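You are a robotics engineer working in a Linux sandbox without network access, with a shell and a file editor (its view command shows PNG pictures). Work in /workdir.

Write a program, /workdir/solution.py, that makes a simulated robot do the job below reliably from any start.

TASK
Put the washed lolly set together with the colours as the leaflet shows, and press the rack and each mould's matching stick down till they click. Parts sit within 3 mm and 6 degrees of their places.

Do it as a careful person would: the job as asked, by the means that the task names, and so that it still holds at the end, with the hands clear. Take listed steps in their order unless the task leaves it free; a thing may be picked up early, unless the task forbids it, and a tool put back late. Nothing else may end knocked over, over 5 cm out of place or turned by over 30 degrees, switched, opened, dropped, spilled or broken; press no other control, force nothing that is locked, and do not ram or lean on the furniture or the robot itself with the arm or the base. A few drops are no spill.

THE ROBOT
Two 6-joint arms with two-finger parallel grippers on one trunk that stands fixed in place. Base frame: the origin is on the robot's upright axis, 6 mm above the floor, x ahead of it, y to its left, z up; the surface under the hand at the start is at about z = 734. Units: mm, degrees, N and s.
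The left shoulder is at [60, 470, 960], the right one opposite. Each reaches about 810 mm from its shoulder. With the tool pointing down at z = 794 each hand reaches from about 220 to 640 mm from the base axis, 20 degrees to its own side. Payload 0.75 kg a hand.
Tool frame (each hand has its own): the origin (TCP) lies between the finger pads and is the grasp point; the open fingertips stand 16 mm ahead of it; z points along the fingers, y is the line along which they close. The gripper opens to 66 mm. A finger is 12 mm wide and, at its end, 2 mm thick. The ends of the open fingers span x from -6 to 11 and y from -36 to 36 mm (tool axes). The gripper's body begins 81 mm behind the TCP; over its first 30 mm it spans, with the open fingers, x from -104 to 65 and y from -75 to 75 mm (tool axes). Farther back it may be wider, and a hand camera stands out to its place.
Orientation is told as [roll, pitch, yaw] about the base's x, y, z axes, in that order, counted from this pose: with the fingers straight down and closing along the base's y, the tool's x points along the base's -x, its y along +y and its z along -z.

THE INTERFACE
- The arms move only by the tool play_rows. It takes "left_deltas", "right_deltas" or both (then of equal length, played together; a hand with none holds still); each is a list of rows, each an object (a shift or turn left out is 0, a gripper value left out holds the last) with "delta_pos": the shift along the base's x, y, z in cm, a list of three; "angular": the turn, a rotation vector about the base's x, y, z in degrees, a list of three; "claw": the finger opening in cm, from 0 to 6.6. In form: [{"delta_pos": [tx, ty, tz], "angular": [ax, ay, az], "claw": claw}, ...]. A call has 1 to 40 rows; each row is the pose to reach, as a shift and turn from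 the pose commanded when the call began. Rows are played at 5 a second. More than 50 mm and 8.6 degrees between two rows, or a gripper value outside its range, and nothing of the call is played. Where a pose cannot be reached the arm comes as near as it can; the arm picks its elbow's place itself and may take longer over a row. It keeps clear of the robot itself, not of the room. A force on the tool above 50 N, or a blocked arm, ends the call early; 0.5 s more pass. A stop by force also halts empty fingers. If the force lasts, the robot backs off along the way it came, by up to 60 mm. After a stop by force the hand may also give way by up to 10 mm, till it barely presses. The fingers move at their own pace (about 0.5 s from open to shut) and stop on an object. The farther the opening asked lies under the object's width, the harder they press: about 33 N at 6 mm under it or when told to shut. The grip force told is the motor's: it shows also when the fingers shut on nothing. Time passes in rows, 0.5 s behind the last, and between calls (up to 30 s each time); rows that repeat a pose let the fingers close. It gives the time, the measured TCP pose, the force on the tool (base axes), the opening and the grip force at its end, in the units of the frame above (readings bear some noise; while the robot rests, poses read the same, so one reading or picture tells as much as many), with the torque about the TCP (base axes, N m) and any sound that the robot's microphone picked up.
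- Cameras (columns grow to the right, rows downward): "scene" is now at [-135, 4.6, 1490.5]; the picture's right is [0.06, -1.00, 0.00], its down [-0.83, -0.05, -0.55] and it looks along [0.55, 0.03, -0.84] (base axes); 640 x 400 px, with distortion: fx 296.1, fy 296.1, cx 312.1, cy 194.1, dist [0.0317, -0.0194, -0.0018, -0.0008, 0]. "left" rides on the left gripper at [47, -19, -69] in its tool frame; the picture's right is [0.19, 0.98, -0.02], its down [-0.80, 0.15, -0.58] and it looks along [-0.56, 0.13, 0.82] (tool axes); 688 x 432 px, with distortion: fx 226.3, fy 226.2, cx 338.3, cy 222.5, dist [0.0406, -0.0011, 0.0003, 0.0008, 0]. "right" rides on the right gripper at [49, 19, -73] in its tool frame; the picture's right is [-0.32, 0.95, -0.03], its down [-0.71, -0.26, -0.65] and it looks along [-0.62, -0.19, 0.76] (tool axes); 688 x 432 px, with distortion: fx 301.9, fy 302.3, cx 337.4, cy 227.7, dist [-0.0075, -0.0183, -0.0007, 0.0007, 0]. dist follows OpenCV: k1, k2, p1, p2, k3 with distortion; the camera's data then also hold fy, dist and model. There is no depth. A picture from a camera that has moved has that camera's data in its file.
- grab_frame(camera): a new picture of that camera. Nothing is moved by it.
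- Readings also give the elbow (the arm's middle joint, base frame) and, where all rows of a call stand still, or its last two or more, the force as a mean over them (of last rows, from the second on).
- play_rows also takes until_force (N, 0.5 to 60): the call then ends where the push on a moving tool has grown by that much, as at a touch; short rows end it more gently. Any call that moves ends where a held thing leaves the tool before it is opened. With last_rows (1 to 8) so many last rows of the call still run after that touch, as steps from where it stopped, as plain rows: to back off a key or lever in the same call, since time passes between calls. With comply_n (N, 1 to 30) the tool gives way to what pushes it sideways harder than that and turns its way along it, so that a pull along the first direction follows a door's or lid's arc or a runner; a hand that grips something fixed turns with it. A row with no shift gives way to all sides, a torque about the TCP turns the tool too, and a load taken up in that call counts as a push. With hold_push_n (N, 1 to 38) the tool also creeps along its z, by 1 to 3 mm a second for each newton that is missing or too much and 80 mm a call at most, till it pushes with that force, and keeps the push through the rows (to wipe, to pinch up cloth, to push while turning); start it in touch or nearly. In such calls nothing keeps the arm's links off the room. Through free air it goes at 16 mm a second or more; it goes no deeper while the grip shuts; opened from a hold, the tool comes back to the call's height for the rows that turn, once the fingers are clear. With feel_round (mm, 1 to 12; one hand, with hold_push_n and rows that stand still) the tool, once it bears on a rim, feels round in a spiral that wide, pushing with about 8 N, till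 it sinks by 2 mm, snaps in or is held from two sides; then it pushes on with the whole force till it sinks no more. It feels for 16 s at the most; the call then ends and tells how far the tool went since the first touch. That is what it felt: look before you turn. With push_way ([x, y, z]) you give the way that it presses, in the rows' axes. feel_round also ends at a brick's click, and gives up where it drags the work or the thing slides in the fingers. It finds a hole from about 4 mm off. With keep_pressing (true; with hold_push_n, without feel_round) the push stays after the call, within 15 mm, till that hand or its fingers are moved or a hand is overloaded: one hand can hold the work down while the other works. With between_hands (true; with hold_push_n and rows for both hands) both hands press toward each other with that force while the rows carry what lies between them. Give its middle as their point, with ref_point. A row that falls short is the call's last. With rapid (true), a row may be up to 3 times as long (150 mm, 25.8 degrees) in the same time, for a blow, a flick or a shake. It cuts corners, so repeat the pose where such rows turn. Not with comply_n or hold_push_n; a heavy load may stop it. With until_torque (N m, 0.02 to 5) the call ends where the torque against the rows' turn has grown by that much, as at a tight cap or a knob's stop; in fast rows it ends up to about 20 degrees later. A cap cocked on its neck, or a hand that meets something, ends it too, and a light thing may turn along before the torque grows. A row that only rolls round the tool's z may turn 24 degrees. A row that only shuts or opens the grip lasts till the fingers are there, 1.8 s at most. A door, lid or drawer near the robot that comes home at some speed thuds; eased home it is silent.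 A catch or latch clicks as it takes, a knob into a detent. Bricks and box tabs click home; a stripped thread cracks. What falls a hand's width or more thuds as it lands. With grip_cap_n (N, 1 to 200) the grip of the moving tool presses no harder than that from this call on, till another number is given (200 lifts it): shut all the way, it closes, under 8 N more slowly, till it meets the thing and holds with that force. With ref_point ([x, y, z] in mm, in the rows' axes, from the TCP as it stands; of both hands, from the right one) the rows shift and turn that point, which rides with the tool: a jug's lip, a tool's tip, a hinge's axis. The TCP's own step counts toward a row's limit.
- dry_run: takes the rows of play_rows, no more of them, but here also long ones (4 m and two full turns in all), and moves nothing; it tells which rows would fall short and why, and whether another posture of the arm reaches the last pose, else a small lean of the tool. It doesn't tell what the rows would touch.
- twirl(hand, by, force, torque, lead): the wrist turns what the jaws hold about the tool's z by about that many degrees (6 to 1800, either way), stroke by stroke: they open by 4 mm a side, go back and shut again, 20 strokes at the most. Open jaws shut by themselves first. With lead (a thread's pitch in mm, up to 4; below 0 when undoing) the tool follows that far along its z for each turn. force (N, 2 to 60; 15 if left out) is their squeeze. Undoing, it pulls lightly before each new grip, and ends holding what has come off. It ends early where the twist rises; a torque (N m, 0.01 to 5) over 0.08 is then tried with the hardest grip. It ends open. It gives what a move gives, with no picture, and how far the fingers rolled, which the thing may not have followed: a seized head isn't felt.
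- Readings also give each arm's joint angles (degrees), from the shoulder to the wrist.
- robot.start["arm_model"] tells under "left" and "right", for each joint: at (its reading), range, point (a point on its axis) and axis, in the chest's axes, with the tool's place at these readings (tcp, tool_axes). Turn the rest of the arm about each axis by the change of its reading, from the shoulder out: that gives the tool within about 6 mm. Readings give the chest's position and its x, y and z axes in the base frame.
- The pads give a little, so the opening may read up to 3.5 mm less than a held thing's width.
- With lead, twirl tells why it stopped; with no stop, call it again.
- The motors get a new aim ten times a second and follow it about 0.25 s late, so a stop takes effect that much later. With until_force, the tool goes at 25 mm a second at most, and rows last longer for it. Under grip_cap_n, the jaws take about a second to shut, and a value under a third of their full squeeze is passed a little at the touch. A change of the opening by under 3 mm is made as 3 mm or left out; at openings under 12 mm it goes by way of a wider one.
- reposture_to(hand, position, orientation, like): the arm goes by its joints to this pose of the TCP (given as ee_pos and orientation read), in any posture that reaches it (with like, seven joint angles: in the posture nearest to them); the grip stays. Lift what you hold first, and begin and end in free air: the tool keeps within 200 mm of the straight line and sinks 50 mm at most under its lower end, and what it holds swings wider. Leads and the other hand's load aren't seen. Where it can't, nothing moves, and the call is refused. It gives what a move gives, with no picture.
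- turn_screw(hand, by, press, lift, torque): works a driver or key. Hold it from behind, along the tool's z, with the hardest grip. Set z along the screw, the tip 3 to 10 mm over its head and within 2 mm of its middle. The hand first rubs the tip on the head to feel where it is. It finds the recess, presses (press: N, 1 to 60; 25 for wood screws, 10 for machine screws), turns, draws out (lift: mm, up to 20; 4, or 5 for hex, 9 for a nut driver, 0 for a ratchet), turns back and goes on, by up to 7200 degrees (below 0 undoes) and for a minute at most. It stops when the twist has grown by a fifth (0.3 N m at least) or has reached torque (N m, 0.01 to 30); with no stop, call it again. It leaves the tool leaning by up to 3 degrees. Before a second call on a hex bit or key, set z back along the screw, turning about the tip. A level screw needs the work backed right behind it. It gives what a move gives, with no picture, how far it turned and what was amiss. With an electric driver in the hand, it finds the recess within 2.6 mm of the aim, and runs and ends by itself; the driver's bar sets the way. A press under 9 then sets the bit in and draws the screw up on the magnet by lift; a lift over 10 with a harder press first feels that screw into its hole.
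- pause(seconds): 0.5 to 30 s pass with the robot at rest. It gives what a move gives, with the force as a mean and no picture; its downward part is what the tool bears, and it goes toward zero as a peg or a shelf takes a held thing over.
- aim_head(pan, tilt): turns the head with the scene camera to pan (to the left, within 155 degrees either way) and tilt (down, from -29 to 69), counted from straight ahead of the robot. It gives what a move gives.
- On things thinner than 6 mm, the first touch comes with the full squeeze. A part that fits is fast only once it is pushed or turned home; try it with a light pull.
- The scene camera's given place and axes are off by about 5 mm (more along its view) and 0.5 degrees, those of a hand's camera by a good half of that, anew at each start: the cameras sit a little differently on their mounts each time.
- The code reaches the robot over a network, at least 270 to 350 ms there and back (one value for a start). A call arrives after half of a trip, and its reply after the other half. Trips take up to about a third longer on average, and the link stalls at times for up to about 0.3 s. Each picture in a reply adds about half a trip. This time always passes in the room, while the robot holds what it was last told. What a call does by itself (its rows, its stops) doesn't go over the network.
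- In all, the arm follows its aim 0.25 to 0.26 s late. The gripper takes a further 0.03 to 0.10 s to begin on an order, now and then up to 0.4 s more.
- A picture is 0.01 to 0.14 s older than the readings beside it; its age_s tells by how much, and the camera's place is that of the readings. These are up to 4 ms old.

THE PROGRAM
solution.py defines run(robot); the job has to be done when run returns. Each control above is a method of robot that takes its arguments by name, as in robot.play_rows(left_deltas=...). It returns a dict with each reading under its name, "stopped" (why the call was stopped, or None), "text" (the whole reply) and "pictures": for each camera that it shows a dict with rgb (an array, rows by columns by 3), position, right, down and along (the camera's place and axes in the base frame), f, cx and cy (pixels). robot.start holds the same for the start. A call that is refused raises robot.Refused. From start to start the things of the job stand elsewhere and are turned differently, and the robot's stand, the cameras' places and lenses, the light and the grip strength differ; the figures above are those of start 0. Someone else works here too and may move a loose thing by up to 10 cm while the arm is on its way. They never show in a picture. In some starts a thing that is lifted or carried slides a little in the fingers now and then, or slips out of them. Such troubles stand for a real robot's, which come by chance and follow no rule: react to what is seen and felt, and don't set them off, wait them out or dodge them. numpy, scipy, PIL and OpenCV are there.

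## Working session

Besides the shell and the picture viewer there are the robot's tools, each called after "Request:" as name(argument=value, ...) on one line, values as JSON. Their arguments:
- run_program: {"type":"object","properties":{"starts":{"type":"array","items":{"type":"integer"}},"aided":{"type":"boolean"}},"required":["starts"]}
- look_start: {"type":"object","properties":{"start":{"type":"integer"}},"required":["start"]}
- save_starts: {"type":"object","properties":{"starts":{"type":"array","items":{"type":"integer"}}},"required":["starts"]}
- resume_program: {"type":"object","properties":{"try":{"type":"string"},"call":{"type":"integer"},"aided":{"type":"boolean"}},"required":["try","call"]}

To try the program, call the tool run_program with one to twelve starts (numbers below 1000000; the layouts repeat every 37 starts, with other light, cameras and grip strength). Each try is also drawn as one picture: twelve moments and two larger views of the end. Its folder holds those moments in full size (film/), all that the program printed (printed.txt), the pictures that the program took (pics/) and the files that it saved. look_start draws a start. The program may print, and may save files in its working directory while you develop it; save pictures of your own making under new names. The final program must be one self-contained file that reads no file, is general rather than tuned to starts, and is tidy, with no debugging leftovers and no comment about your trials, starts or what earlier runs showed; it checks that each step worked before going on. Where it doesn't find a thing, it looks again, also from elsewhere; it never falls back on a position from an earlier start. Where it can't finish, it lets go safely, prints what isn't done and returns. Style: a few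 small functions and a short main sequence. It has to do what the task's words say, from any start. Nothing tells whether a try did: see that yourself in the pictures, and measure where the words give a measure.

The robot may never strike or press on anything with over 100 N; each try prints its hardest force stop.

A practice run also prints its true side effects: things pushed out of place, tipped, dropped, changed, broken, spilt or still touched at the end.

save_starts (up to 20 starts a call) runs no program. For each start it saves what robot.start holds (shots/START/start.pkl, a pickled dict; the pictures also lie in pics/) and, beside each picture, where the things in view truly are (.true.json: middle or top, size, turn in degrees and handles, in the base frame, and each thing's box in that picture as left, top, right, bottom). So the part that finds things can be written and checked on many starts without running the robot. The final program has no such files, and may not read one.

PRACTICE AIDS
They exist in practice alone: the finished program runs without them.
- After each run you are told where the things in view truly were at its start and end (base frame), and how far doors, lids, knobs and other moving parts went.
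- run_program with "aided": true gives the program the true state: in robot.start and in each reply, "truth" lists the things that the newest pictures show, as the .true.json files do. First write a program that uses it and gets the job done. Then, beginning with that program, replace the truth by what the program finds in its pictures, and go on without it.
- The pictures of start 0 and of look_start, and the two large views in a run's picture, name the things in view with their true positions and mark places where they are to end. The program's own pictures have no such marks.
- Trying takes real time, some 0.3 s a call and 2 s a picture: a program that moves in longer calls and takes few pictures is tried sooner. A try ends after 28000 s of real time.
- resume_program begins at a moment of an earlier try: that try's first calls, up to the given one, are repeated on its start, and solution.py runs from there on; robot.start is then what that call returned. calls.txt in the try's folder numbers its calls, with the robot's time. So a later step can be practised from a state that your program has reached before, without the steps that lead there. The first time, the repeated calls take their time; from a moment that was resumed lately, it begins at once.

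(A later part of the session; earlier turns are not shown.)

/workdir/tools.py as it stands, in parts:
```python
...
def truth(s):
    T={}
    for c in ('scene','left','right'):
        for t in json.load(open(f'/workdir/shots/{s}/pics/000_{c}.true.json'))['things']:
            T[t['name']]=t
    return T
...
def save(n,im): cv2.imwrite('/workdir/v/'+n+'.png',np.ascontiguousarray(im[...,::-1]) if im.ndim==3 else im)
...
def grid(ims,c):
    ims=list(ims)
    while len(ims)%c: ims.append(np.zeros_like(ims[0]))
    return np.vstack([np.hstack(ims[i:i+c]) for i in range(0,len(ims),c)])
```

```bash
cd /workdir && cat src/g_find.py src/h_grasp.py
```

```text
# ---------------------------------------------------------------- finding the parts and reading the leaflet

WHOLE_TABLE = (190, -620, 700), (810, 620, 870)


def candidates(bench, views, colour, low, high):
    """What may be moulds or sticks of about this colour within a box."""
    sure = set()
    for spot in colour_spots(views, colour, (*low[:2], max(low[2], bench.table)), high, 7):
        near = best_views(views, spot + NEARBY, 6, colour)
        upright = shift(*spot[:2], bench.table) @ turn(Z, [0, 90, 45, 135])
        (pose, match), kind = find_near(near, bench.mould.shape, colour, spot, upright), bench.mould
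        if match < .75:
            stick = find_near(near, bench.stick.shape, colour, spot, [])
            if stick[1] > match:
                (pose, match), kind = stick, bench.stick
        if match > .35 and moved(pose, kind.shape.middle)[2] > bench.table - 15:
            hue = hue_at(near, moved(pose, kind.shape.core), colour)
            yield Part(kind, pose, (hue, *colour[1:]), match)
            sure |= {kind} if match > .75 and abs(hue_gap(hue, colour)) < .6 else set()
        if len(sure) == 2:
            return


def find_parts(bench, views):
    """The likeliest mould and stick of each colour, by kind and colour name."""
    seen, parts = [], {}
    found = [part for colour in COLOURS.values() for part in candidates(bench, views, colour, *WHOLE_TABLE)]
    for part in sorted(found, key=lambda part: -part.match):
        if all(norm(part.middle() - other.middle()) > 20 for other in seen):
            seen.append(part)
    for kind in (bench.mould, bench.stick):
        alike = [part for part in seen if part.kind is kind]
        costs = [[min(hue_gap(part.colour[0], colour) ** 2 / 6 - part.match, 0) for part in alike]
                 for colour in COLOURS.values()]
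        chosen = {row: alike[i] for row, i in zip(*linear_sum_assignment(costs)) if costs[row][i] < 0}
        for row, (name, colour) in enumerate(COLOURS.items()):
            parts[kind, name] = chosen.get(row, Part(kind, None, colour, 0))
            parts[kind, name].name = f"{name} {kind.name}"
    print('other', [(p.kind.name, round(p.colour[0]), round(float(p.match), 2)) for p in seen if p not in parts.values()][:3])  # dev
    return parts


def area_of(points):
    """Function that tells how far places lie outside the area that these points span on the table."""
    sides = ConvexHull(points[:, :2]).equations
    return lambda places: (places[:, :2] @ sides[:, :2].T + sides[:, 2]).max(1)


def find_block(bench, views):
    """Points on the block for the sticks, whichever face it lies on; none if there is no such block."""
    views, found = [view.behind([bench.stand.points(), bench.rack.points()]) for view in views], [(np.zeros((0, 3)), .65)]
    for size in BLOCK_SIZES:
        shape = Shape(box(*size), bench.scale)
        pose, match = find_flat(views, shape, bench.table + (size[2] - 5) * bench.scale)
        found.append((moved(pose, shape.points), match))
    print('block', [round(match, 2) for _, match in found[1:]])  # dev
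    return best_match(found)[0]


def pieces(points):
    """The points in groups that lie close together."""
    cells = np.unique(points // 50, axis=0, return_inverse=True)[1].ravel()
    return [points[cells == cell] for cell in set(cells)]


def map_clutter(bench, views):
    """Puts what is seen on the table in the place of what was feared there; behind the parts it stays feared."""
    points = relief(views, bench.table)
    points = points[(points[:, 2] > bench.table + 8) & (area_of(bench.stand.points())(points) > 0)]
    points = points[cKDTree(bench.points()).query(points)[0] > 11]
    points = points[cKDTree(points).query(points, 10)[0][:, -1] < 10]
    walls = (points - np.arange(0, 250, 6)[:, None, None] * Z).reshape(-1, 3)
    walls = np.unique(walls[walls[:, 2] > bench.table].round(), axis=0)
    feared = bench.clutter.data[bench.clutter.data[:, 2] > bench.table + 130]
    feared = feared[area_of(np.vstack([bench.points(), shoulder(1), shoulder(-1)]))(feared) > 35]
    bench.clutter = cKDTree(np.vstack([walls, feared]))


def colour_blots(view, colour, cells):
    """Middles of the patches of a colour on a plane, counted in its cells."""
    _, _, stats, middles = cv2.connectedComponentsWithStats(np.uint8(view.likeness(colour, view.pixels(cells)) > .15))
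    return middles[1:][stats[1:, 4] > 12]


def leaflet_readings(view, cells):
    """Orders in which six patches on a plane, one of each colour, form two even rows of three."""
    blots, grid = [colour_blots(view, colour, cells) for colour in COLOURS.values()], np.multiply(HOLES, (1, -1)) / 60
    for last in blots[-1]:
        near = [some[np.argsort(norm(some - last, axis=1))[:2]] for some in blots[:-1]]
        for six in map(np.array, itertools.product(*near, [last])):
            rows = np.argsort(six[:, 1]).reshape(2, 3)
            order = np.take_along_axis(rows, np.argsort(six[rows, 0]), 1).ravel()
            places = six[order] - six.mean(0)
            axes = np.linalg.pinv(grid) @ places
            pitch = axes[0, 0]
            if 6 < pitch < 26 and np.abs(axes / pitch - np.eye(2)).max() < .45 and (grid @ axes - places).std() < .05 * pitch:
                yield tuple(list(COLOURS)[i] for i in order)


def read_leaflet(bench, views):
    """The colours of the six holes, back row first and from the left, as the leaflet behind the stand shows them."""
    foot = bench.stand.pose[:3, 3] + 190 * X
    cells = foot + lattice([0], np.arange(350, -350, -1.5), np.arange(180, -40, -1.5))[0].transpose(1, 0, 2)
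    votes = Counter()
    for some in itertools.chain([views], (look_around(bench, arm, foot + (0, -80, 50), 330, 3) for arm in bench.arms)):
        votes.update(order for view in some for order in set(leaflet_readings(view, cells)))
        print('leaflet', votes)  # dev
        for order, count in votes.most_common(1):
            if count >= max(2, .7 * sum(votes.values())):
                return order
    raise Mishap("the leaflet can't be read")


def among_parts(bench, views, part):
    """The views with the sight barred by the other moulds and sticks, and by the block."""
    bodies = [moved(other.pose, other.shape.core[half]) for other in bench.found([part]) if other.colour
              for half in (other.shape.core[:, 2] < -8, other.shape.core[:, 2] >= -8)]
    return [view.behind(bodies + pieces(bench.screen())) for view in views]


def confirm(bench, part, views, freedom=FLAT):
    """Corrects the pose of a part that should be about where it is thought to be."""
    shape = part.visible_shape()
    pose, match = refit(among_parts(bench, views, part), shape, part.pose, part.colour, freedom)
    print('  see', part.name, len(views), round(match, 2), untwist(inv(part.pose) @ pose), REC.n); dump(f'see{REC.n}{part.kind.name}', views=among_parts(bench, views, part), shape=shape, start=part.pose, pose=pose, colour=part.colour, freedom=freedom)  # dev
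    if match < (.38 if np.less(apart(pose, part.pose), (3, 6)).all() else .6):
        part.match = 0
        raise Mishap(f"the {part.name} is not where it was")
    bench.update(part, pose)


def recognise(bench, part, views, low, high):
    """Pose and match of what looks most like the part within a box."""
    views, best = among_parts(bench, views, part), (part.pose, 0.0)
    if views and not part.colour:
        return best_match(find_flat(views, part.shape, level, FREE) for level in (bench.table, part.pose[2, 3]))
    if part.pose is not None:
        best = refit(views, part.visible_shape(), part.pose, part.colour, fine=1)
        if best[1] > .72:
            return best
    for seen in candidates(bench, views, part.colour, low, high) if views else ():
        if seen.kind is part.kind and abs(hue_gap(seen.colour[0], part.colour)) < .9 and seen.match > best[1]:
            best = seen.pose, seen.match
        if best[1] > .72:
            break
    return best


def search(bench, part):
    """Looks for a part where it was, then round there from higher up, then all over the table."""
    enough = .5 if part.colour else .72
    for distance, count, span in ((190, 3, 70), (330, 4, 190)) if part.pose is not None else ():
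        place = part.middle() if bench.holder(part) else np.r_[part.middle()[:2], bench.table + 30]
        place[2] += 50 * (not bench.holder(part) and bench.rack.placed and area_of(bench.rack.points())(place[None])[0] < 0)
        arm = min((arm for arm in bench.arms if not arm.load), key=lambda arm: norm(shoulder(arm.side) - place))
        if arm.other.load is not part and gap_between(np.array([[*place, 150]]), arm.other.balls()) < 0:
            travel(bench, arm.other, arm.other.rest)
        views = look_around(bench, arm, place, distance + 70 * (not part.colour), count)
        pose, match = recognise(bench, part, views, place - (span, span, 90), place + (span, span, 90))
        print('  search', part.name, len(views), round(match, 2), pose[:3, 3], pose[:3, 2], REC.n); dump(f'see{REC.n}{part.kind.name}', views=among_parts(bench, views, part), shape=part.shape, start=part.pose, pose=pose, colour=part.colour)  # dev
        if match > enough + .08 * (apart(pose, part.pose)[0] > 15):
            return bench.update(part, pose)
    views = [arm.aligned(view) for arm in bench.arms if not arm.load
             for view in survey_pictures(bench, arm, bench.middle)]
    pose, match = recognise(bench, part, views, *WHOLE_TABLE)
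    print('  survey', part.name, len(views), round(match, 2), REC.n)  # dev
    if match < enough:
        raise Mishap(f"the {part.name} can't be found")
    bench.update(part, pose)
    part.match = match


def locate(bench, *parts):
    """Looks for those of the parts about whose place there is doubt."""
    for part in parts:
        if part.match < .7:
            search(bench, part)


# ---------------------------------------------------------------- grasping and carrying

APPROACH = twist(np.outer([0, -12, -25, -60], np.r_[Z, 0, 0, 0]))  # the hand's way in to a grasp, backwards
SPARE = 13  # by this much the fingers open wider than what they take
HANDING = 12  # cost of handing a part over


def grips(point, rolls, tilts, depth, cost, ideal=0, seats=False, gives=False):
    """Grasps of a point, rolled about the part's axis and tilted from it; with their costs and what they are good for."""
    return [(shift(*point) @ turn(Z, roll) @ turn(Y, 180 + tilt) @ shift(-PAD, 0, depth - FINGERTIP),
             cost + (0 if ideal is None else ((abs(tilt) - ideal) / 20) ** 2), seats and abs(tilt) <= 50, gives)
            for roll in rolls for tilt in tilts]


def span(shape, grasp):
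    """Width of what a grasp has between the fingers."""
    x, y, z = moved(inv(grasp), shape.points).T
    return 2 * np.abs(y[(np.abs(x - PAD) < 8 - z / 5) & (np.abs(y) < 33) & (np.abs(z) < FINGERTIP)]).max(initial=0)


class Kind:
    """A kind of part: its shape, its grasps, and the attitudes in which it can be put down."""

    def __init__(self, name, shape, grasps=(), widest=53, top=None, rise=0, crown=0, rests=np.eye(4)):
        self.name, self.shape, self.rests = name, shape, combined(turn(Z, np.arange(0, 360, 45)), rests)
        self.top = top or shape  # what shows of it when it is seated
        self.rise, self.crown = rise, crown  # how far over its seat it is free; at which height it is pressed home
        table = [row for row in ((*grasp, span(shape, grasp[0])) for grasp in grasps) if row[-1] < widest]
        self.grasps, self.costs, self.seats, self.gives, self.widths = map(np.array, zip(*table)) if table else [None] * 5


def rack_kind(s):
    tabs = [grips((x * s, 0, 16), (90, 270), range(-50, 51, 5), 7, 0, seats=True, gives=True) for x in (-103, 103)]
    return Kind("rack", Shape(RACK, s, 4), sum(tabs, []), rise=30, crown=5 * s)


def mould_kind(s):
    grasps = []
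    for roll in range(0, 360, 15):
        skew = 3 * np.sin(np.radians(roll)) ** 2 + 10 * abs(np.sin(np.radians(2 * roll)))
        grasps += grips((0, 0, 64.5 * s), [roll], range(-80, 81, 10), 5.5, skew, seats=True)
        if roll % 90 == 0:
            grasps += grips((0, 0, 33 * s), [roll], range(60, 301, 15), 8, skew + 3, None, gives=True)
    return Kind("mould", Shape(MOULD, s), grasps, 58, Shape(MOULD, s, 58), 84 * s, rests=turn(X, [0, 85, -85]))


def stick_kind(s):
    grasps = []
    for roll in range(0, 360, 20):
        skew = 8 * abs(np.sin(np.radians(roll)))
        grasps += grips((0, 0, 19 * s), [roll], range(-100, 101, 10), 9, skew, seats=roll % 180 == 0)
        grasps += grips((0, 0, 14 * s), [roll], range(-90, 91, 10), 3.5, skew + 4)
        for z, depth, cost in ((-18, 7, .5), (-28, 7, 0), (-40, 7, 2), (-23, 4, 5), (-45, 4, 7)):
            grasps += grips((0, 0, z * s), [roll], range(-165, 166, 15), depth, cost, 100, gives=True)
    rests = [*turn(X, [112, -112]), *turn(Y, [120, -120, 65, -65, 30, -30])]
    return Kind("stick", Shape(STICK, s), grasps, 26 * s, Shape(STICK, s, 2), 68 * s, 35.8 * s, rests)


def strain(joints):
    """Cost of a posture: it grows near the joints' limits."""
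    room = leeway(joints)
    return np.where(room > 0, 40 / (np.abs(room) + 4), np.inf)


def reach_costs(bench, arm, poses, widths, lift, without=()):
    """Cost of coming in to each tool pose with open fingers, and of lifting from there; infinite where it can't."""
    joints = arm.joints_for(np.concatenate([poses @ APPROACH[:, None], [shift(*lift) @ poses]]))
    costs = strain(joints).max(0)
    good = np.isfinite(costs)
    if good.any():
        known, clutter = (gaps.min(0) for gaps in bench.gaps(arm.balls(joints[:-1, good], widths[good] + SPARE), without))
        costs[good] += np.where(known > -1, 16 / (np.abs(known + 1) + 1), np.inf)
        costs[good] += 1.5 * (8 - clutter).clip(0)
    return costs


def lift_of(part):
    """The way out for a part: along its own axis where it stands in something, else straight up."""
    return (part.pose[:3, 2] if part.pose[2, 2] > .8 else Z) * 60


def picking_costs(bench, arm, part):
    """Cost of each grasp of a part as it lies; grasps like those tried in vain cost more."""
    poses = part.pose @ part.kind.grasps
    tried = sum(6 * np.exp(-np.square((poses - pose) * (2, 2, 2, .05)).sum((1, 2))) for pose in part.tried)
    return reach_costs(bench, arm, poses, part.kind.widths, lift_of(part)) + part.kind.costs + tried


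def placing_costs(bench, arm, part, goals, grasps, widths):
    """Cost of bringing a part to each of the goals with each of the grasps."""
    poses = combined(goals, grasps)
    costs = reach_costs(bench, arm, poses, np.tile(widths, len(goals)) - SPARE / 2, part.kind.rise * Z, [part])
    costs += 2 * np.nan_to_num(32 - arm.joints_for(poses)[:, 2]).clip(0)  # a stretched arm can't correct its aim
    return costs.reshape(len(goals), -1)


def seating_costs(bench, arm, part):
    """Cost of seating a part with each of its grasps."""
    kind, costs = part.kind, np.full(len(part.kind.grasps), np.inf)
    costs[kind.seats] = placing_costs(bench, arm, part, part.homes(), kind.grasps[kind.seats], kind.widths[kind.seats]).min(0)
    return costs + kind.costs


def onward_costs(bench, arm, part):
    """Cost of getting a part from each grasp to its seat: directly, by the other hand, or by way of it and back."""
    own, other = seating_costs(bench, arm, part), seating_costs(bench, arm.other, part)
    return np.minimum(own, HANDING + np.where(part.kind.gives, other.min(), HANDING + own.min()))


def plan_meeting(bench, giver, part, grasp, width):
    """Cost of handing over a part that is held by this grasp, its pose for that, and the taker's grasp."""
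    taker, kind, best = giver.other, part.kind, (np.inf, None, None)
    poses = combined(shift(410, 0, bench.table + 195), ATTITUDES, turn(Z, [0, 180]), shift(*-part.shape.middle))
    giving = giver.joints_for(poses @ grasp @ APPROACH[::3, None])
    onward = onward_costs(bench, taker, part) + kind.costs / 2
    hand = moved_balls(grasp, hand_balls(width + SPARE))
    room = gap_between(moved_balls(kind.grasps @ APPROACH[:, None], hand_balls(kind.widths + SPARE)), hand).min(0)
    onward += np.where(room > 5, 30 / np.maximum(room, 5), np.inf)
    for index in np.argsort(onward)[:min(4, np.isfinite(onward).sum())]:
        taking = taker.joints_for(poses @ kind.grasps[index] @ APPROACH[::3, None])
        costs = onward[index] + sum(strain(joints).max(0) + norm(np.nan_to_num(joints[0] - arm.joints), axis=1) / 100
                                    for arm, joints in ((giver, giving), (taker, taking)))
        for i in np.argsort(costs)[:40]:
            if costs[i] >= best[0]:
                break
            balls = np.concatenate([giver.balls(giving[:, i], 66), taker.balls(taking[:, i], 66)])
            if np.min(bench.gaps(balls, [part])) > 20:
                best = costs[i], poses[i], index
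    return best


def cheapest(bench, costs):
    """The least of the costs that this function gives for each arm, with that arm and its index."""
    table = np.array([costs(arm) for arm in bench.arms])
    return table.min(), bench.arms[table.min(1).argmin()], table.min(0).argmin()


def take(bench, arm, part, index):
    """Closes the fingers on a part, and checks on the way in that it is still there."""
    grasp, width, giver = part.kind.grasps[index], part.kind.widths[index], bench.holder(part)
    arm.claw, views = width + SPARE, [giver.look()] if giver else []
    part.tried.append(part.pose @ grasp)
    travel(bench, arm, part.pose @ grasp @ APPROACH[-1])
    for stage in (APPROACH[-2], APPROACH[0]):
        views.append(arm.look())
        confirm(bench, part, *((views, FREE) if giver else (views[-1:], FLAT)))
        arm.slide(part.pose @ grasp @ stage, 9)
    arm.settle(part.pose @ grasp, (1.3, 1.3, 1.3, 2, 2, 2))
    arm.grip(0)
    slip, rolls = untwist(inv(arm.pose) @ part.pose @ grasp), np.arange(-45, 46, 5) * bool(part.colour)
    widths = np.array([span(part.shape, rolled) for rolled in turn(Z, rolls) @ grasp])
    best = np.argmin((np.abs(widths - arm.width - 2) - 2).clip(0) + np.abs(rolls) / 20)  # the pads may have turned it
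    print('  shut', arm.name, part.name, arm.width, round(width, 1), rolls[best], slip, REC.n, REC.t)  # dev
    if not max(widths[best] - 7, 3) < arm.width < min(widths[best] + 3, width + 6):
        part.match = 0
        raise Mishap(f"the fingers have missed the {part.name}")
    arm.load, arm.grasp = part, index
    arm.hold = twist(slip * (1, 0, 1, 0, 1, 0)) @ inv(turn(Z, rolls[best]) @ grasp)


def let_go(arm):
    arm.load = None
    arm.grip(arm.width + .8 * SPARE)
    back_off(arm)


def back_off(arm):
    """Draws an empty hand back along its fingers, and a loaded one up, as far as the arm can."""
    goal = shift(*lift_of(arm.load)) @ arm.pose if arm.load else arm.pose @ APPROACH[-1]
    poses = between(arm.pose, goal, np.linspace(0, 1, 7))
    for pose in poses[np.cumprod(leeway(arm.joints_for(poses)) > -2, dtype=bool)][-1:]:
        arm.slide(pose)


def hand_over(bench, giver, part):
    cost, pose, index = plan_meeting(bench, giver, part, inv(giver.hold), giver.width)
    if cost == np.inf:
        raise Mishap(f"the {part.name} can't be handed over")
    print(' meet', round(cost, 1), index, pose[:3, 2])  # dev
    travel(bench, giver, pose @ inv(giver.hold))
    take(bench, giver.other, part, index)
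    let_go(giver)


def resting_places(bench, part):
    """Poses in which a part can be put down on free spots of the table, out of the stand's way."""
    spots = lattice(range(330, 600, 20), range(-400, 401, 20), [bench.table + 15]).reshape(-1, 3)
    way = np.vstack([bench.stand.points(), bench.rack.points(), moved(WORKPLACE, bench.stand.shape.points)])
    room = np.min([cKDTree(bench.points([part])).query(spots)[0], bench.clutter.query(spots)[0], area_of(way)(spots)], 0)
    worth = room.clip(0, 20 + norm(part.points() - part.middle(), axis=1).max())
    worth -= (bench.area(spots) + 20).clip(0) / 3 + norm(spots - part.middle(), axis=1) / 30
    rests = part.kind.rests @ shift(*-part.shape.middle)
    rests[:, 2, 3] -= moved(rests, part.shape.points)[..., 2].min(1) + 14
    return combined([shift(*spot) for spot in spots[np.argsort(-worth)[:5]]], rests)


def shifting_costs(bench, arm, part, goals):
    """Cost of bringing a part to the easiest of these goals, for the few grasps that pick it up best."""
    few, costs = np.argsort(picking_costs(bench, arm, part))[:12], np.full(len(part.kind.grasps), np.inf)
    costs[few] = placing_costs(bench, arm, part, goals, part.kind.grasps[few], part.kind.widths[few]).min(0)
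    return costs


def set_aside(bench, part):
    """Puts a part, from the table or from the hand, down on a free spot."""
    locate(bench, part)
    goals, kind = resting_places(bench, part), part.kind
    if not bench.holder(part):
        pick_up(bench, part, lambda arm: shifting_costs(bench, arm, part, goals))
    arm = bench.holder(part)
    goal = easiest(bench, arm, goals)
    travel(bench, arm, shift(z=kind.rise) @ goal @ inv(arm.hold))
    arm.slide(shift(z=10) @ goal @ inv(arm.hold))
    arm.slide(goal @ inv(arm.hold), 4, touching=True)
    let_go(arm)
    part.match, part.tried = 0, []


def pick_up(bench, part, onward):
    """Lifts a part with the hand and the grasp that cost least, counting what is to follow."""
    cost, arm, index = cheapest(bench, lambda arm: picking_costs(bench, arm, part) + onward(arm))
    print(' pick', part.name, arm.name, round(cost, 1), index, (part.pose @ part.kind.grasps[index])[:3, 2:].T.ravel())  # dev
    if cost == np.inf:
        part.match = 0
        raise Mishap(f"the {part.name} is out of the hands' reach")
    take(bench, arm, part, index)
    back_off(arm)


def easiest(bench, arm, goals):
    """The goal to which the arm can best bring its load as it holds it."""
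    costs = placing_costs(bench, arm, arm.load, goals, inv(arm.hold), [arm.width])[:, 0]
    if costs.min() == np.inf:
        arm.grasp = None
        raise Mishap(f"the {arm.load.name} can't be put down as it is held")
    return goals[np.argmin(costs + moved(goals, arm.load.shape.middle[None])[:, 0, 2] / 5)]
```

```bash
cd /workdir && cat src/i_build.py src/z_main.py dev.py; cat off.py ed.py lg.py cj.py pv.py
```

```text
# ---------------------------------------------------------------- putting the set together

WORKPLACE = shift(370, 0) @ turn(Z, -90)  # where both arms reach all six holes, with the back row away from the robot
PRESSES = range(4, 41, 4)


def watch(bench, arm, target, avoid):
    """Takes the free hand to where it sees a place from the side, clear of these balls."""
    joints, lines = viewpoints(bench, arm, target, 250)
    costs = norm(lines - unit(np.array([.4, -arm.side, -.7])), axis=1) * 200 + norm(joints - arm.joints, axis=1)
    if not len(costs):
        raise Mishap(f"the {arm.name} hand finds no place to watch from")
    arm.claw = 66
    costs += 30 * (35 - gap_between(arm.balls(joints), avoid)).clip(0)
    travel(bench, arm, *arm.pose_for(joints[np.argsort(costs)[:4]]))


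def line_up(bench, arm, height, within):
    """Measures the load and what it goes on with both cameras, and brings it to this height over its seat."""
    part, views = arm.load, [arm.look(), arm.other.look()]
    confirm(bench, part.base, [view.behind([part.points()]) for view in views])
    confirm(bench, part, views, FREE)
    goal = shift(z=height) @ nearest_turn(part.homes()[0], part.pose)
    arm.slide(goal @ inv(arm.hold), 6)
    arm.settle(goal, within, arm.hold)
    return shift(z=-height) @ goal


def bring_over_seat(bench, part):
    """Fetches a part, hands it over if need be, and holds it over its seat while the other hand watches."""
    locate(bench, part.base, part)
    if not bench.holder(part):
        pick_up(bench, part, lambda arm: onward_costs(bench, arm, part))
    for _ in range(4):
        arm = bench.holder(part)
        if arm.grasp is not None and (seating_costs(bench, arm, part) <= onward_costs(bench, arm, part) + 3)[arm.grasp]:
            break
        hand_over(bench, arm, part)
    else:
        raise Mishap(f"neither hand can seat the {part.name}")
    poses = twist(np.outer((0, part.kind.rise), np.r_[Z, 0, 0, 0])) @ easiest(bench, arm, part.homes()) @ inv(arm.hold)
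    travel(bench, arm, poses[1])
    watch(bench, arm.other, part.homes()[0, :3, 3] * (1, 1, 0) + (bench.table + 70 + 40 * bool(part.colour)) * Z,
          np.concatenate(arm.balls(arm.joints_for(poses))))
    return arm


def seat_rack(bench, rack):
    """Sets the rack onto the stand's pegs."""
    if rack.placed:
        return
    arm = bring_over_seat(bench, rack)
    line_up(bench, arm, 17, (1, 1, 2, 1, 1, .5))
    seat = line_up(bench, arm, 14, (.5, .5, 1.5, .7, .7, .25))
    for dx, dy in ((0, 0), *CORNERS):
        arm.slide(shift(2 * dx, 2 * dy, -2) @ seat @ inv(arm.hold), 3, touching=True)
        confirm(bench, rack, [arm.look(), arm.other.look()], FREE)
        print('  rack', untwist(inv(seat) @ rack.pose), arm.force)  # dev
        if norm(rack.points() - moved(seat, rack.shape.points), axis=1).max() < 6:
            let_go(arm)
            rack.placed, rack.pose = True, nearest_turn(seat, WORKPLACE)
            return confirm(bench, rack, [arm.look(), arm.other.look()], FREE)
    raise Mishap("the rack doesn't go onto the pegs")


def press_home(bench, part):
    """Presses a part's middle down with shut fingers until it clicks."""
    locate(bench, part)
    poses = combined(shift(z=part.kind.crown), SIGHTS, shift(-PAD, 0, -FINGERTIP - 1))
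    cost, arm, index = cheapest(bench, lambda arm: 20 * poses[:, 2, 2] + reach_costs(
        bench, arm, shift(z=2) @ part.pose @ poses, np.full(len(poses), -SPARE), 0 * Z))
    if cost == np.inf or norm(part.miss()[:3]) > 10:
        raise Mishap(f"the {part.name} can't be pressed as it lies")
    touch, clicks = poses[index], arm.clicks
    arm.claw = 40
    travel(bench, arm, part.pose @ touch @ APPROACH[-1])
    confirm(bench, part, [arm.look()])
    arm.claw, part.match = 0, 0
    arm.slide(shift(z=8) @ part.pose @ touch)
    arm.slide(part.pose @ touch, 4, touching=True)
    part.to_press = not (arm.clicks > clicks or arm.press(PRESSES))
    print('  press_home', part.name, not part.to_press)  # dev
    back_off(arm)
    if part.to_press:
        raise Mishap(f"the {part.name} hasn't clicked")


def lower_mould(bench, arm, mould):
    seat = line_up(bench, arm, 66 * bench.scale, (1.5, 1.5, 3, 2, 2, 2))
    arm.slide(shift(z=18) @ seat @ inv(arm.hold), 8)
    arm.settle(shift(z=18) @ seat, (1.5, 1.5, 3, 2, 2, 2), arm.hold)
    arm.slide(shift(z=-3) @ seat @ inv(arm.hold), 5, touching=True)
    print('  down', untwist(inv(seat) @ mould.pose), arm.force)  # dev
    if apart(mould.pose, seat)[0] > 8:
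        raise Mishap(f"the {mould.name} doesn't go into its hole")
    let_go(arm)


def push_stick(bench, arm, stick):
    seat, clicks = line_up(bench, arm, 62 * bench.scale, (2, 2, 3, 1.5, 1.5, 2)), arm.clicks
    arm.slide(shift(z=12) @ seat @ inv(arm.hold), 8)
    arm.settle(shift(z=11) @ seat, (.8, .8, 2, 1.5, 1.5, 1.5), arm.hold)
    arm.slide(shift(z=1) @ seat @ inv(arm.hold), 3, touching=True)
    print('  down', untwist(inv(seat) @ stick.pose), arm.force)  # dev
    stick.to_press = stick.to_press and not (arm.clicks > clicks or arm.press(PRESSES))
    print('  pressed', not stick.to_press, untwist(inv(seat) @ stick.pose), arm.force)  # dev
    let_go(arm)
    if stick.to_press:
        stick.match = 0
        press_home(bench, stick)


def in_place(bench, part):
    """Whether a mould or stick sits where it belongs, and has clicked if it has to."""
    locate(bench, part.base, part)
    miss = part.miss()
    near = norm(miss[:2]) < 3 and abs(miss[2]) < 3 and norm(miss[3:]) < 6
    if norm(miss[:3]) < 20: print('SEATED', part.name, miss, REC.n, REC.t)  # dev
    part.placed = near and not part.to_press and not bench.holder(part)
    return part.placed


def put_in(bench, part):
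    """Puts a mould or stick in its place, and measures that it sits there."""
    if in_place(bench, part):
        return
    arm = bring_over_seat(bench, part)
    (lower_mould if part.kind is bench.mould else push_stick)(bench, arm, part)
    part.match, views = 0, [arm.look(), arm.other.look()]
    confirm(bench, part.base, views)
    confirm(bench, part, views, FREE / (1, 1, 1, 12, 12, 4))
    if not in_place(bench, part):
        part.match = 0
        raise Mishap(f"the {part.name} doesn't sit right")


def drag_paths(bench):
    """Ways over the table, as poses of the stand, to places nearer the workplace."""
    start, share = bench.stand.pose, np.linspace(0, 1, 12)
    swivel = untwist(inv(start) @ nearest_turn(WORKPLACE, start))[5].clip(-25, 25)
    places = lattice(range(350, 500, 20), range(-160, 161, 20), [start[2, 3]]).reshape(-1, 3)
    for place, angle, bend in itertools.product(places[bench.area(places) < -45], (0, swivel), (1, 3)):
        path = start @ turn(Z, angle * share)
        path[:, :2, 3] += np.c_[share, share ** bend] * (place - start[:3, 3])[:2]
        yield path


def plan_drag(bench):
    """The best way to bring the holes within both arms' reach, and the parts in that way; None if it isn't worth it."""
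    def room(poses, points):
        return (np.abs(moved(inv(poses), points)[..., :2]) - bench.stand.shape.points.max(0)[:2]).max(-1)

    def stretch(pose):
        holes = moved(pose, np.insert(HOLES, 2, 0, 1) * bench.scale)
        return np.mean([(norm((holes - shoulder(side))[:, :2], axis=1).max() - 590).clip(0) ** 2 / 900 for side in (1, -1)])

    def crowding(pose, points):
        return np.clip((40 - room(pose, points).min()) / 6, 0, 6)

    def swept(path, points):
        gaps = room(path, points)
        return np.sum(gaps.min(0) < np.minimum(gaps[0] - 2, 8))

    loose = [(part, moved(part.pose, part.shape.core)) for part in bench.found([bench.stand]) if not part.placed]
    fixed = np.vstack([bench.clutter.data, bench.block])
    fixed, start = fixed[fixed[:, 2] <= bench.table + 6], bench.stand.pose
    best = stretch(start) + sum(crowding(start, points) for _, points in loose) - 2.5, None
    for path in sorted(drag_paths(bench), key=lambda path: stretch(path[-1])):
        if stretch(path[-1]) < best[0]:
            costs = {part: 7 if swept(path, points) else crowding(path[-1], points) for part, points in loose}
            cost = stretch(path[-1]) + sum(costs.values()) + swept(path, fixed) / 2
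            best = min(best, (cost, (path, [part for part in costs if costs[part] > 4])), key=lambda plan: plan[0])
    return best[1]


def draw_near(bench, rack):
    """Slides the stand by a tab of the rack to where both arms reach it."""
    locate(bench, rack)
    path, in_the_way = plan_drag(bench) or (None, [])
    if path is None:
        return
    print(' drag', path[0, :2, 3], path[-1, :2, 3], [part.name for part in in_the_way])  # dev
    for part in in_the_way:
        attempt(bench, set_aside, part)
    path, kind, fixed = path @ rack.seat, rack.kind, [part for part in bench.parts if part.placed] + [bench.stand]
    cost, arm, index = cheapest(bench, lambda arm: picking_costs(bench, arm, rack) + reach_costs(
        bench, arm, combined(path, kind.grasps), np.tile(kind.widths, len(path)), 0 * Z, fixed).reshape(len(path), -1).max(0))
    if cost == np.inf:
        raise Mishap("the rack's tabs are out of reach")
    take(bench, arm, rack, index)
    try:
        arm.swing(arm.joints_for(shift(z=-1) @ path @ inv(arm.hold)), .4, touching=True)
    finally:
        let_go(arm)
        bench.update(rack, rack.pose)
    rack.tried = []
    search(bench, rack)


def recover(bench):
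    """After a mishap: notes what has slipped out, and brings the hands clear."""
    for arm in bench.arms:
        part, arm.load = arm.load, None
        arm.grip(0 if part else max(arm.claw, arm.width + SPARE * (arm.claw == 0)))
        if part and arm.width > 2.5:
            arm.load = part
        elif part:
            part.match = 0
    for arm in sorted(bench.arms, key=lambda arm: bool(arm.load)):
        if route_gaps(bench, arm, arm.joints[None])[0] < 15:
            back_off(arm)


def attempt(bench, step, *parts, tries=4):
    """Tries a step until it works; if it doesn't, leaves the hands empty. Tells whether it worked."""
    print('STEP', step.__name__, *[part.name for part in parts], REC.n, REC.t); dump(f'at{REC.n}', bench=bench)  # dev
    for count in range(tries + 3):
        try:
            if count:
                recover(bench)
            if count < tries:
                step(bench, *parts)
            for part in [arm.load for arm in bench.arms if arm.load]:
                set_aside(bench, part)
            return count < tries
        except Mishap as mishap:
            print(mishap)
            print('  ^MISHAP', REC.n, REC.t); dump(f'mis{REC.n}', bench=bench)  # dev
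    raise Mishap("the hands can't be brought clear")


# ---------------------------------------------------------------- the job


def look_at_everything(bench):
    """Finds the parts and what else stands there, and gives each part its seat as the leaflet shows."""
    rack, views = take_bearings(bench)
    dump('look', bench=bench, views=views, scene=bench.overview(), rack=rack)  # dev
    understand(bench, rack, views)


def understand(bench, rack, views):
    scale, stand = bench.scale, Kind("stand", Shape(STAND, bench.scale, 4))
    pose, match = find_flat(views, stand.shape, bench.table)
    bench.stand, bench.rack = Part(stand, pose, None, match), Part(rack_kind(scale), rack)
    bench.rack.base, bench.rack.seat = bench.stand, shift(z=59.8 * scale)
    bench.mould, bench.stick, bench.block = mould_kind(scale), stick_kind(scale), find_block(bench, views)
    for view in views:
        view.free = view.behind(pieces(bench.screen())).free
    parts = find_parts(bench, views)
    bench.parts = [bench.stand, bench.rack, *parts.values()]
    print([(p.name, round(float(p.match), 2)) for p in bench.parts])  # dev
    bench.spread = bench.points()
    order = read_leaflet(bench, views)
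    map_clutter(bench, views)
    bench.moulds, bench.sticks = ([parts[kind, name] for name in order] for kind in (bench.mould, bench.stick))
    for hole, mould, stick in zip(np.multiply(HOLES, scale), bench.moulds, bench.sticks):
        mould.base, mould.seat = bench.rack, shift(*hole, -51.7 * scale)
        stick.base, stick.seat = bench.rack, shift(*hole, 18 * scale)


def mount_rack(bench):
    """Clears the stand and the rack, puts them together where both arms reach them, and clicks the rack home."""
    rack = bench.rack
    for part in bench.found([bench.stand, rack]):
        if min(area_of(base.points())(part.points()).min() for base in (bench.stand, rack)) < -2:
            attempt(bench, set_aside, part)
    if not attempt(bench, seat_rack, rack, tries=8):
        raise Mishap("the rack is not on the stand")
    attempt(bench, draw_near, rack)
    rack.to_press = not any(arm.clicks for arm in bench.arms)
    if rack.to_press and not attempt(bench, press_home, rack):
        raise Mishap("the rack is not clicked home")


def fill(bench, parts):
    """Seats the parts row by row, the handiest first; those that fail get another turn when the rest are in."""
    def awkwardness(part):
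        return np.inf if part.pose is None else min(picking_costs(bench, arm, part).min() for arm in bench.arms)

    for row in (parts[:3], parts[3:], parts, parts):
        waiting = [part for part in row if not part.placed]
        if waiting:
            attempt(bench, draw_near, bench.rack, tries=2)
        while waiting:
            waiting.sort(key=awkwardness)
            attempt(bench, put_in, waiting.pop(0))


def run(robot):
    bench = Bench(robot)
    try:
        try:
            if not attempt(bench, look_at_everything, tries=3):
                raise Mishap("the set or its leaflet can't be made out")
            mount_rack(bench)
            fill(bench, bench.moulds)
            fill(bench, [stick for stick, mould in zip(bench.sticks, bench.moulds) if mould.placed])
        finally:
            attempt(bench, withdraw)
    except Mishap as mishap:
        print("Stopped:", mishap)
    missing = ", ".join(part.name for part in bench.parts[1:] if part.to_press or not part.placed)
    print(f"Not in place: {missing or 'all parts'}" if missing or not bench.parts else "The lolly set is put together.")

# ---- development harness
import pickle as _pk, sys as _sys, time as _time, traceback as _tb, zlib as _zl
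class Recorder:
    def __init__(s,robot):
        s._r=robot; s.start=robot.start; s.Refused=robot.Refused; s.f=open('rec.pkl','wb'); s.n=0; s.t=0; s.k=0; s.truth={}; s._put('start',{},robot.start)
    def _put(s,name,kw,r):
        if isinstance(r,dict):
            s.t=r.get('t',s.t)
            for t in r.get('truth',[]): s.truth[t['name']]=t
            r=dict(r); r['pictures']={c:{k:v for k,v in p.items() if k!='rgb'} for c,p in r['pictures'].items()}
        _pk.dump((name,kw,r,s.n),s.f); s.f.flush()
    def __getattr__(s,name):
        def call(**kw):
            s.n+=1; s.k+=name=='grab_frame'
            if s.t>MAXT: raise SystemError('too long')
            try: r=getattr(s._r,name)(**kw)
            except s.Refused as e:
                s._put(name,kw,str(e)); print('REFUSED',name,e); raise
            s._put(name,kw,r)
            if name not in('grab_frame','dry_run'):
                extra=[l for l in r['text'].split('\n') if not l.startswith(('left_','right_','chest','head','t:','stops so')) and 'joints allow' not in l]
                if extra or r['stopped']: print(f'   [{s.n} t{s.t}]',r['stopped'],extra)
            return r
        return call
MAXT=2600
_vinit=View.__init__
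def _vi(s,picture,balance=1):
    _vinit(s,picture,balance); s.k=REC.k; s.n=REC.n; s.meta={k:v for k,v in picture.items() if k!='rgb'}
View.__init__=_vi
View.__getstate__=lambda s:{**s.__dict__,'image':None,'tints':{},'free':cv2.imencode('.png',s.free)[1].tobytes()}
def _vc(s):
    v=View.__new__(View); v.__dict__.update(s.__dict__); return v
View.__copy__=_vc
Shape.__getstate__=lambda s:s.args
_sinit=Shape.__init__
def _si(s,lofts,scale=1.0,seen_above=-np.inf):
    _sinit(s,lofts,scale,seen_above); s.args=(([n for n in('RACK','STAND','MOULD','STICK') if globals()[n] is lofts]+[0])[0],scale,seen_above)
Shape.__init__=_si
class _P(_pk.Pickler):
    def persistent_id(s,o):
        if isinstance(o,Recorder): return ('robot',)
        if isinstance(o,type) and o.__name__ in ('View','Arm','Bench','Part','Shape','Loft','Kind'): return ('class',o.__name__)
        if isinstance(o,cKDTree): return ('tree',_zl.compress(np.int16(o.data.round()).tobytes()))
def dump(name,**kw):
    with open(name+'.pkl','wb') as f: _P(f).dump(kw)
_run=run
def run(robot):
    global REC
    np.set_printoptions(precision=1,suppress=True,linewidth=200)
    out=_sys.stdout; _sys.stdout=open('log.txt','w',buffering=1); t=_time.time(); c=_time.process_time()
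    REC=Recorder(robot)
    try: _run(REC)
    except Exception: _tb.print_exc(file=_sys.stdout); print('CRASH',_tb.format_exc()[-100:],file=out)
    finally: _sys.stdout.close(); _sys.stdout=out
    L=open('log.txt').read()
    print('MB',__import__('resource').getrusage(0).ru_maxrss//1024,'real %.0f cpu %.0f mishaps %d'%(_time.time()-t,_time.process_time()-c,L.count('^MISHAP')), L[-150:].split('\n')[-2])
import pickle,sys,glob,os,time
from tools import *
for f in sorted(glob.glob('/workdir/src/*.py')): exec(compile(open(f).read(),f,'exec'))
np.set_printoptions(precision=2,suppress=True,linewidth=220)
def rgb(v): return np.uint8(v.image.clip(0,255))
def draw(v,sh,P,size=300,pad=16):
    pts,_,_,out=sh.outline(moved(inv(P),v.pose[:3,3])); u=v.pixels(moved(P,pts)); ok=(u>0).all(1)&(u<v.free.shape[::-1]).all(1)
    if ok.sum()<2: return np.zeros((size,size,3),'u1')
    c=(u[ok].max(0)+u[ok].min(0))/2; k=size/(np.ptp(u[ok],axis=0).max()+pad)
    A=np.array([[k,0,size/2-k*c[0]],[0,k,size/2-k*c[1]]]); im=cv2.warpAffine(rgb(v),A,(size,size),flags=cv2.INTER_CUBIC)
    for p,o,b in zip(u*k+A[:,2],out,v.shows(moved(P,pts))): cv2.circle(im,tuple(np.round(p*8).clip(-1e5,1e5).astype(int)),6,(128,128,128) if not b else (0,255,255) if o else (255,0,255),-1,cv2.LINE_AA,3)
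    return im
def label(im,t): cv2.putText(im,t,(2,14),0,.45,(255,255,255),1,cv2.LINE_AA); return im
def _vs(s,d):
    f=PICS[d['k']-1]; View.__init__(s,{**d['meta'],'rgb':cv2.imread(f)[...,::-1].copy()}); im=s.image
    s.__dict__.update(d); s.image=im; s.file=f; s.free=cv2.imdecode(np.frombuffer(d['free'],'u1'),-1)
def _vc(s):
    v=View.__new__(View); v.__dict__.update(s.__dict__); return v
View.__setstate__=_vs; View.__copy__=_vc
_SH={}
def _ss(s,a):
    if a not in _SH: _SH[a]=Shape(globals()[a[0]],*a[1:])
    s.__dict__.update(_SH[a].__dict__); s.args=a
Shape.__setstate__=_ss
import zlib
class _U(pickle.Unpickler):
    def persistent_load(s,p):
        if p[0]=='robot': return None
        if p[0]=='class': return globals()[p[1]]
        return cKDTree(np.frombuffer(zlib.decompress(p[1]),'i2').reshape(-1,3))
def rundir(run): return glob.glob('/workdir/runs/'+run.replace('_start','_').replace('_','_start'))[0]
def load(run,name):
    global PICS
    d=rundir(run); PICS=sorted(glob.glob(d+'/pics/*.png'),key=lambda f:int(os.path.basename(f).split('_')[0]))[3:]
    return _U(open(f'{d}/{name}.pkl','rb')).load()
def recs(run):
    f=open(rundir(run)+'/rec.pkl','rb')
    while 1:
        try: yield pickle.load(f)
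        except EOFError: break
def rep(f,a,b,n=1):
    p='/workdir/src/'+f+'.py' if '.' not in f else f; s=open(p).read(); assert s.count(a)>=1,(f,a); assert n==0 or s.count(a)==n,(f,a,s.count(a)); open(p,'w').write(s.replace(a,b))
def cut(f,a,b,new):
    p='/workdir/src/'+f+'.py' if '.' not in f else f; s=open(p).read(); i=s.index(a); j=s.index(b,i+1) if b else len(s); open(p,'w').write(s[:i]+new+s[j:])
# python lg.py run [pattern] : prints steps with mishaps (or matching the pattern)
import sys,glob,re
for d in sorted(glob.glob('runs/'+sys.argv[1].replace('_','_start')),key=lambda d:int(d.split('start')[1])):
    L=open(d+'/log.txt').read(); S=L.split('STEP '); print('==',d[5:])
    for s in S:
        if (re.search(sys.argv[2],s.split('\n')[0]) if len(sys.argv)>2 else ('MISHAP' in s or 'Traceback' in s)):
            for l in s.strip().split('\n'):
                if 'MISHAP' in l or "['stops so" in l: continue
                l=re.sub(r'-0\.(?=[ \]])','0',l); l=re.sub(r'(\d)\.(?=[ \]])',r'\1',l); l=re.sub(r' +',' ',l).replace('[ ','[').replace(' ]',']')
                if 'stopped in row' in l and l.startswith(' ['): continue
                print(l[:130])
# python cj.py run from to : calls with aim and read joints
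from off import *
run,a,b=sys.argv[1],int(sys.argv[2]),int(sys.argv[3]); aim={}
def rd(r,n):
    P=shift(*r[n+'_ee_pos']); P[:3,:3]=Rotation.from_euler('xyz',r[n+'_orientation'],True).as_matrix()*(-1,1,-1); return P
for name,kw,r,n in recs(run):
    if name=='start':
        for h,s in (('left',1),('right',-1)): aim[h]=shift(z=10)@rd(r,h)@twist((0,0,0,1.1*s,-.5,0))
    if name=='play_rows' and isinstance(r,dict):
        h='left' if 'left_deltas' in kw else 'right'; s=1 if h=='left' else -1; row=kw[h+'_deltas'][-1]
        P=aim[h].copy(); P[:3,3]+=np.array(row['delta_pos'])*10; P[:3,:3]=Rotation.from_rotvec(row['angular'],degrees=True).as_matrix()@P[:3,:3]; aim[h]=P
        if a<=n<=b:
            q=joint_angles(s,rd(r,h)); ex=[l[:150] for l in r['text'].split('\n') if not l.startswith(('left_','right_','chest','head','t:','stops so')) and 'joints allow' not in l]
            with np.printoptions(precision=1): print(n,h[0],len(kw[h+'_deltas']),'p',rd(r,h)[:3,3].round().astype(int),'q',q,'trail',q-joint_angles(s,P),'F',np.round(r[h+'_contact_force']).astype(int),r[h+'_gripper_width'],*ex)
        if r['stopped'] or 'out of reach' in r['text']: aim[h]=shift(z=10)@rd(r,h)@twist((0,0,0,1.1*s,-.5,0))
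# python pv.py run n... : raw pictures taken at those calls
from off import *
run=sys.argv[1]; d=rundir(run); P=sorted(glob.glob(d+'/pics/*.png'),key=lambda f:int(os.path.basename(f).split('_')[0]))[3:]
N=[n for name,kw,r,n in recs(run) if name=='grab_frame']; ims=[]
for a in sys.argv[2:]:
    k=int(np.argmin(np.abs(np.array(N)-int(a)))); ims.append(label(cv2.resize(cv2.imread(P[k])[...,::-1].copy(),(688,432)),f'{N[k]} '+os.path.basename(P[k])))
save('a',grid(ims,2))
```

```bash
cd /workdir && cat tools.py; ls shots | tr '\n' ' '; ls shots/1000 shots/1000/pics; cat shots/1000/pics/*scene*.true.json | head -c 1500
```

```text
import json,pickle,numpy as np,cv2
def truth(s):
    T={}
    for c in ('scene','left','right'):
        for t in json.load(open(f'/workdir/shots/{s}/pics/000_{c}.true.json'))['things']:
            T[t['name']]=t
    return T
def start(s): return pickle.load(open(f'/workdir/shots/{s}/start.pkl','rb'))
def save(n,im): cv2.imwrite('/workdir/v/'+n+'.png',np.ascontiguousarray(im[...,::-1]) if im.ndim==3 else im)
def up(im,k): return cv2.resize(im,None,fx=k,fy=k,interpolation=cv2.INTER_CUBIC)
def grid(ims,c):
    ims=list(ims)
    while len(ims)%c: ims.append(np.zeros_like(ims[0]))
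    return np.vstack([np.hstack(ims[i:i+c]) for i in range(0,len(ims),c)])
0 1 10 1000 1001 1003 1004 1005 1006 1007 1008 1009 1010 1011 1012 1013 1014 1015 1016 1017 1018 1019 1020 1021 1022 1023 1024 1025 1026 1027 1028 1029 1030 1031 1032 1033 1034 1035 1036 1062 1099 11 1136 12 13 14 15 16 17 18 19 2 20 21 22 23 24 25 26 27 28 29 3 30 31 32 33 34 35 36 4 5 6 7 8 9 shots/1000:
pics
start.pkl

shots/1000/pics:
000_left.json
000_left.png
000_left.true.json
000_right.json
000_right.png
000_right.true.json
000_scene.json
000_scene.png
000_scene.true.json
{"time_s": 0.0, "things": [{"name": "lolly stand", "centre": [536.0, -6.0, 779.0], "size": [237.0, 144.0, 76.0], "yaw": 89.0, "tilt": 0, "foot_top_z": [741.0, 817.0], "box": [250, 126, 313, 170]}, {"name": "orange lolly mould", "centre": [553.0, 315.0, 778.0], "size": [49.0, 35.0, 75.0], "yaw": -139.0, "tilt": 0, "foot_top_z": [741.0, 816.0], "box": [183, 140, 203, 162]}, {"name": "blue lolly mould", "centre": [647.0, 24.0, 778.0], "size": [49.0, 35.0, 75.0], "yaw": 25.0, "tilt": 0, "foot_top_z": [741.0, 816.0], "box": [263, 115, 276, 137]}, {"name": "green lolly mould", "centre": [606.0, 168.0, 778.0], "size": [49.0, 35.0, 75.0], "yaw": -170.0, "tilt": 0, "foot_top_z": [741.0, 816.0], "box": [226, 125, 240, 148]}, {"name": "purple lolly mould", "centre": [334.0, 242.0, 778.0], "size": [49.0, 35.0, 75.0], "yaw": -68.0, "tilt": 0, "foot_top_z": [741.0, 816.0], "box": [199, 187, 221, 208]}, {"name": "yellow lolly mould", "centre": [481.0, 163.0, 778.0], "size": [49.0, 35.0, 75.0], "yaw": 94.0, "tilt": 0, "foot_top_z": [741.0, 816.0], "box": [226, 151, 244, 171]}, {"name": "red lolly mould", "centre": [328.0, 342.0, 778.0], "size": [49.0, 35.0, 75.0], "yaw": 73.0, "tilt": 0, "foot_top_z": [741.0, 816.0], "box": [166, 193, 191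, 212]}, {"name": "lolly rack", "centre": [378.0, 53.0, 755.0], "size": [231.0, 133.0, 28.0], "yaw": -88.0, "tilt": 0, "foot_top_z": [741.0, 769.0], "box": [235, 168, 303, 207]}, {"name": "orange lolly stick", "centre": [327.0, -220.0, 763.0], "size": [51.0,
```

```bash
cd /workdir && cat > t20.py <<'E'
from tools import *
import os,collections
rows=collections.defaultdict(list)
for s in sorted(map(int,os.listdir('shots'))):
    try: T=truth(s)
    except Exception as e: continue
    for n,t in T.items():
        if 'lolly' not in n: rows[n].append((s,*t['centre'][:2],t['size'][2]))
for n,r in rows.items():
    r=np.array(r); print(n,len(r),'x',r[:,1].min(),r[:,1].max(),'y',r[:,2].min(),r[:,2].max(),'h',r[:,3].min(),r[:,3].max())
E
python t20.py
python - <<'E'
import sys; sys.path.insert(0,'/workdir')
from tools import *
import os
S=[s for s in sorted(map(int,os.listdir('/workdir/shots'))) if s>=1000][:20]
ims=[]
for s in S:
    im=cv2.imread(f'/workdir/shots/{s}/pics/000_scene.png')[...,::-1][20:260,90:550].copy()
    cv2.putText(im,f'{s} L{s%37}',(2,14),0,.5,(255,255,0),1); ims.append(im)
save('a',grid(ims,4))
E
```

```text
pump collar 43 x 318.0 525.0 y 211.0 471.0 h 32.0 32.0
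pump barrel 7 x 461.0 572.0 y 359.0 517.0 h 102.0 102.0
stick block 60 x 400.0 507.0 y -383.0 -56.0 h 28.0 32.0
crank grip 13 x 369.0 592.0 y -517.0 -240.0 h 26.0 30.0
green pump head 18 x 276.0 444.0 y 302.0 501.0 h 21.0 21.0
pump piston 2 x 513.0 513.0 y 380.0 380.0 h 52.0 52.0
drip grid 1 x 409.0 409.0 y 613.0 613.0 h 20.0 20.0
spinner bowl 4 x 436.0 536.0 y -700.0 -603.0 h 79.0 85.0
idler gear 3 x 314.0 336.0 y -619.0 -497.0 h 17.0 19.0
```

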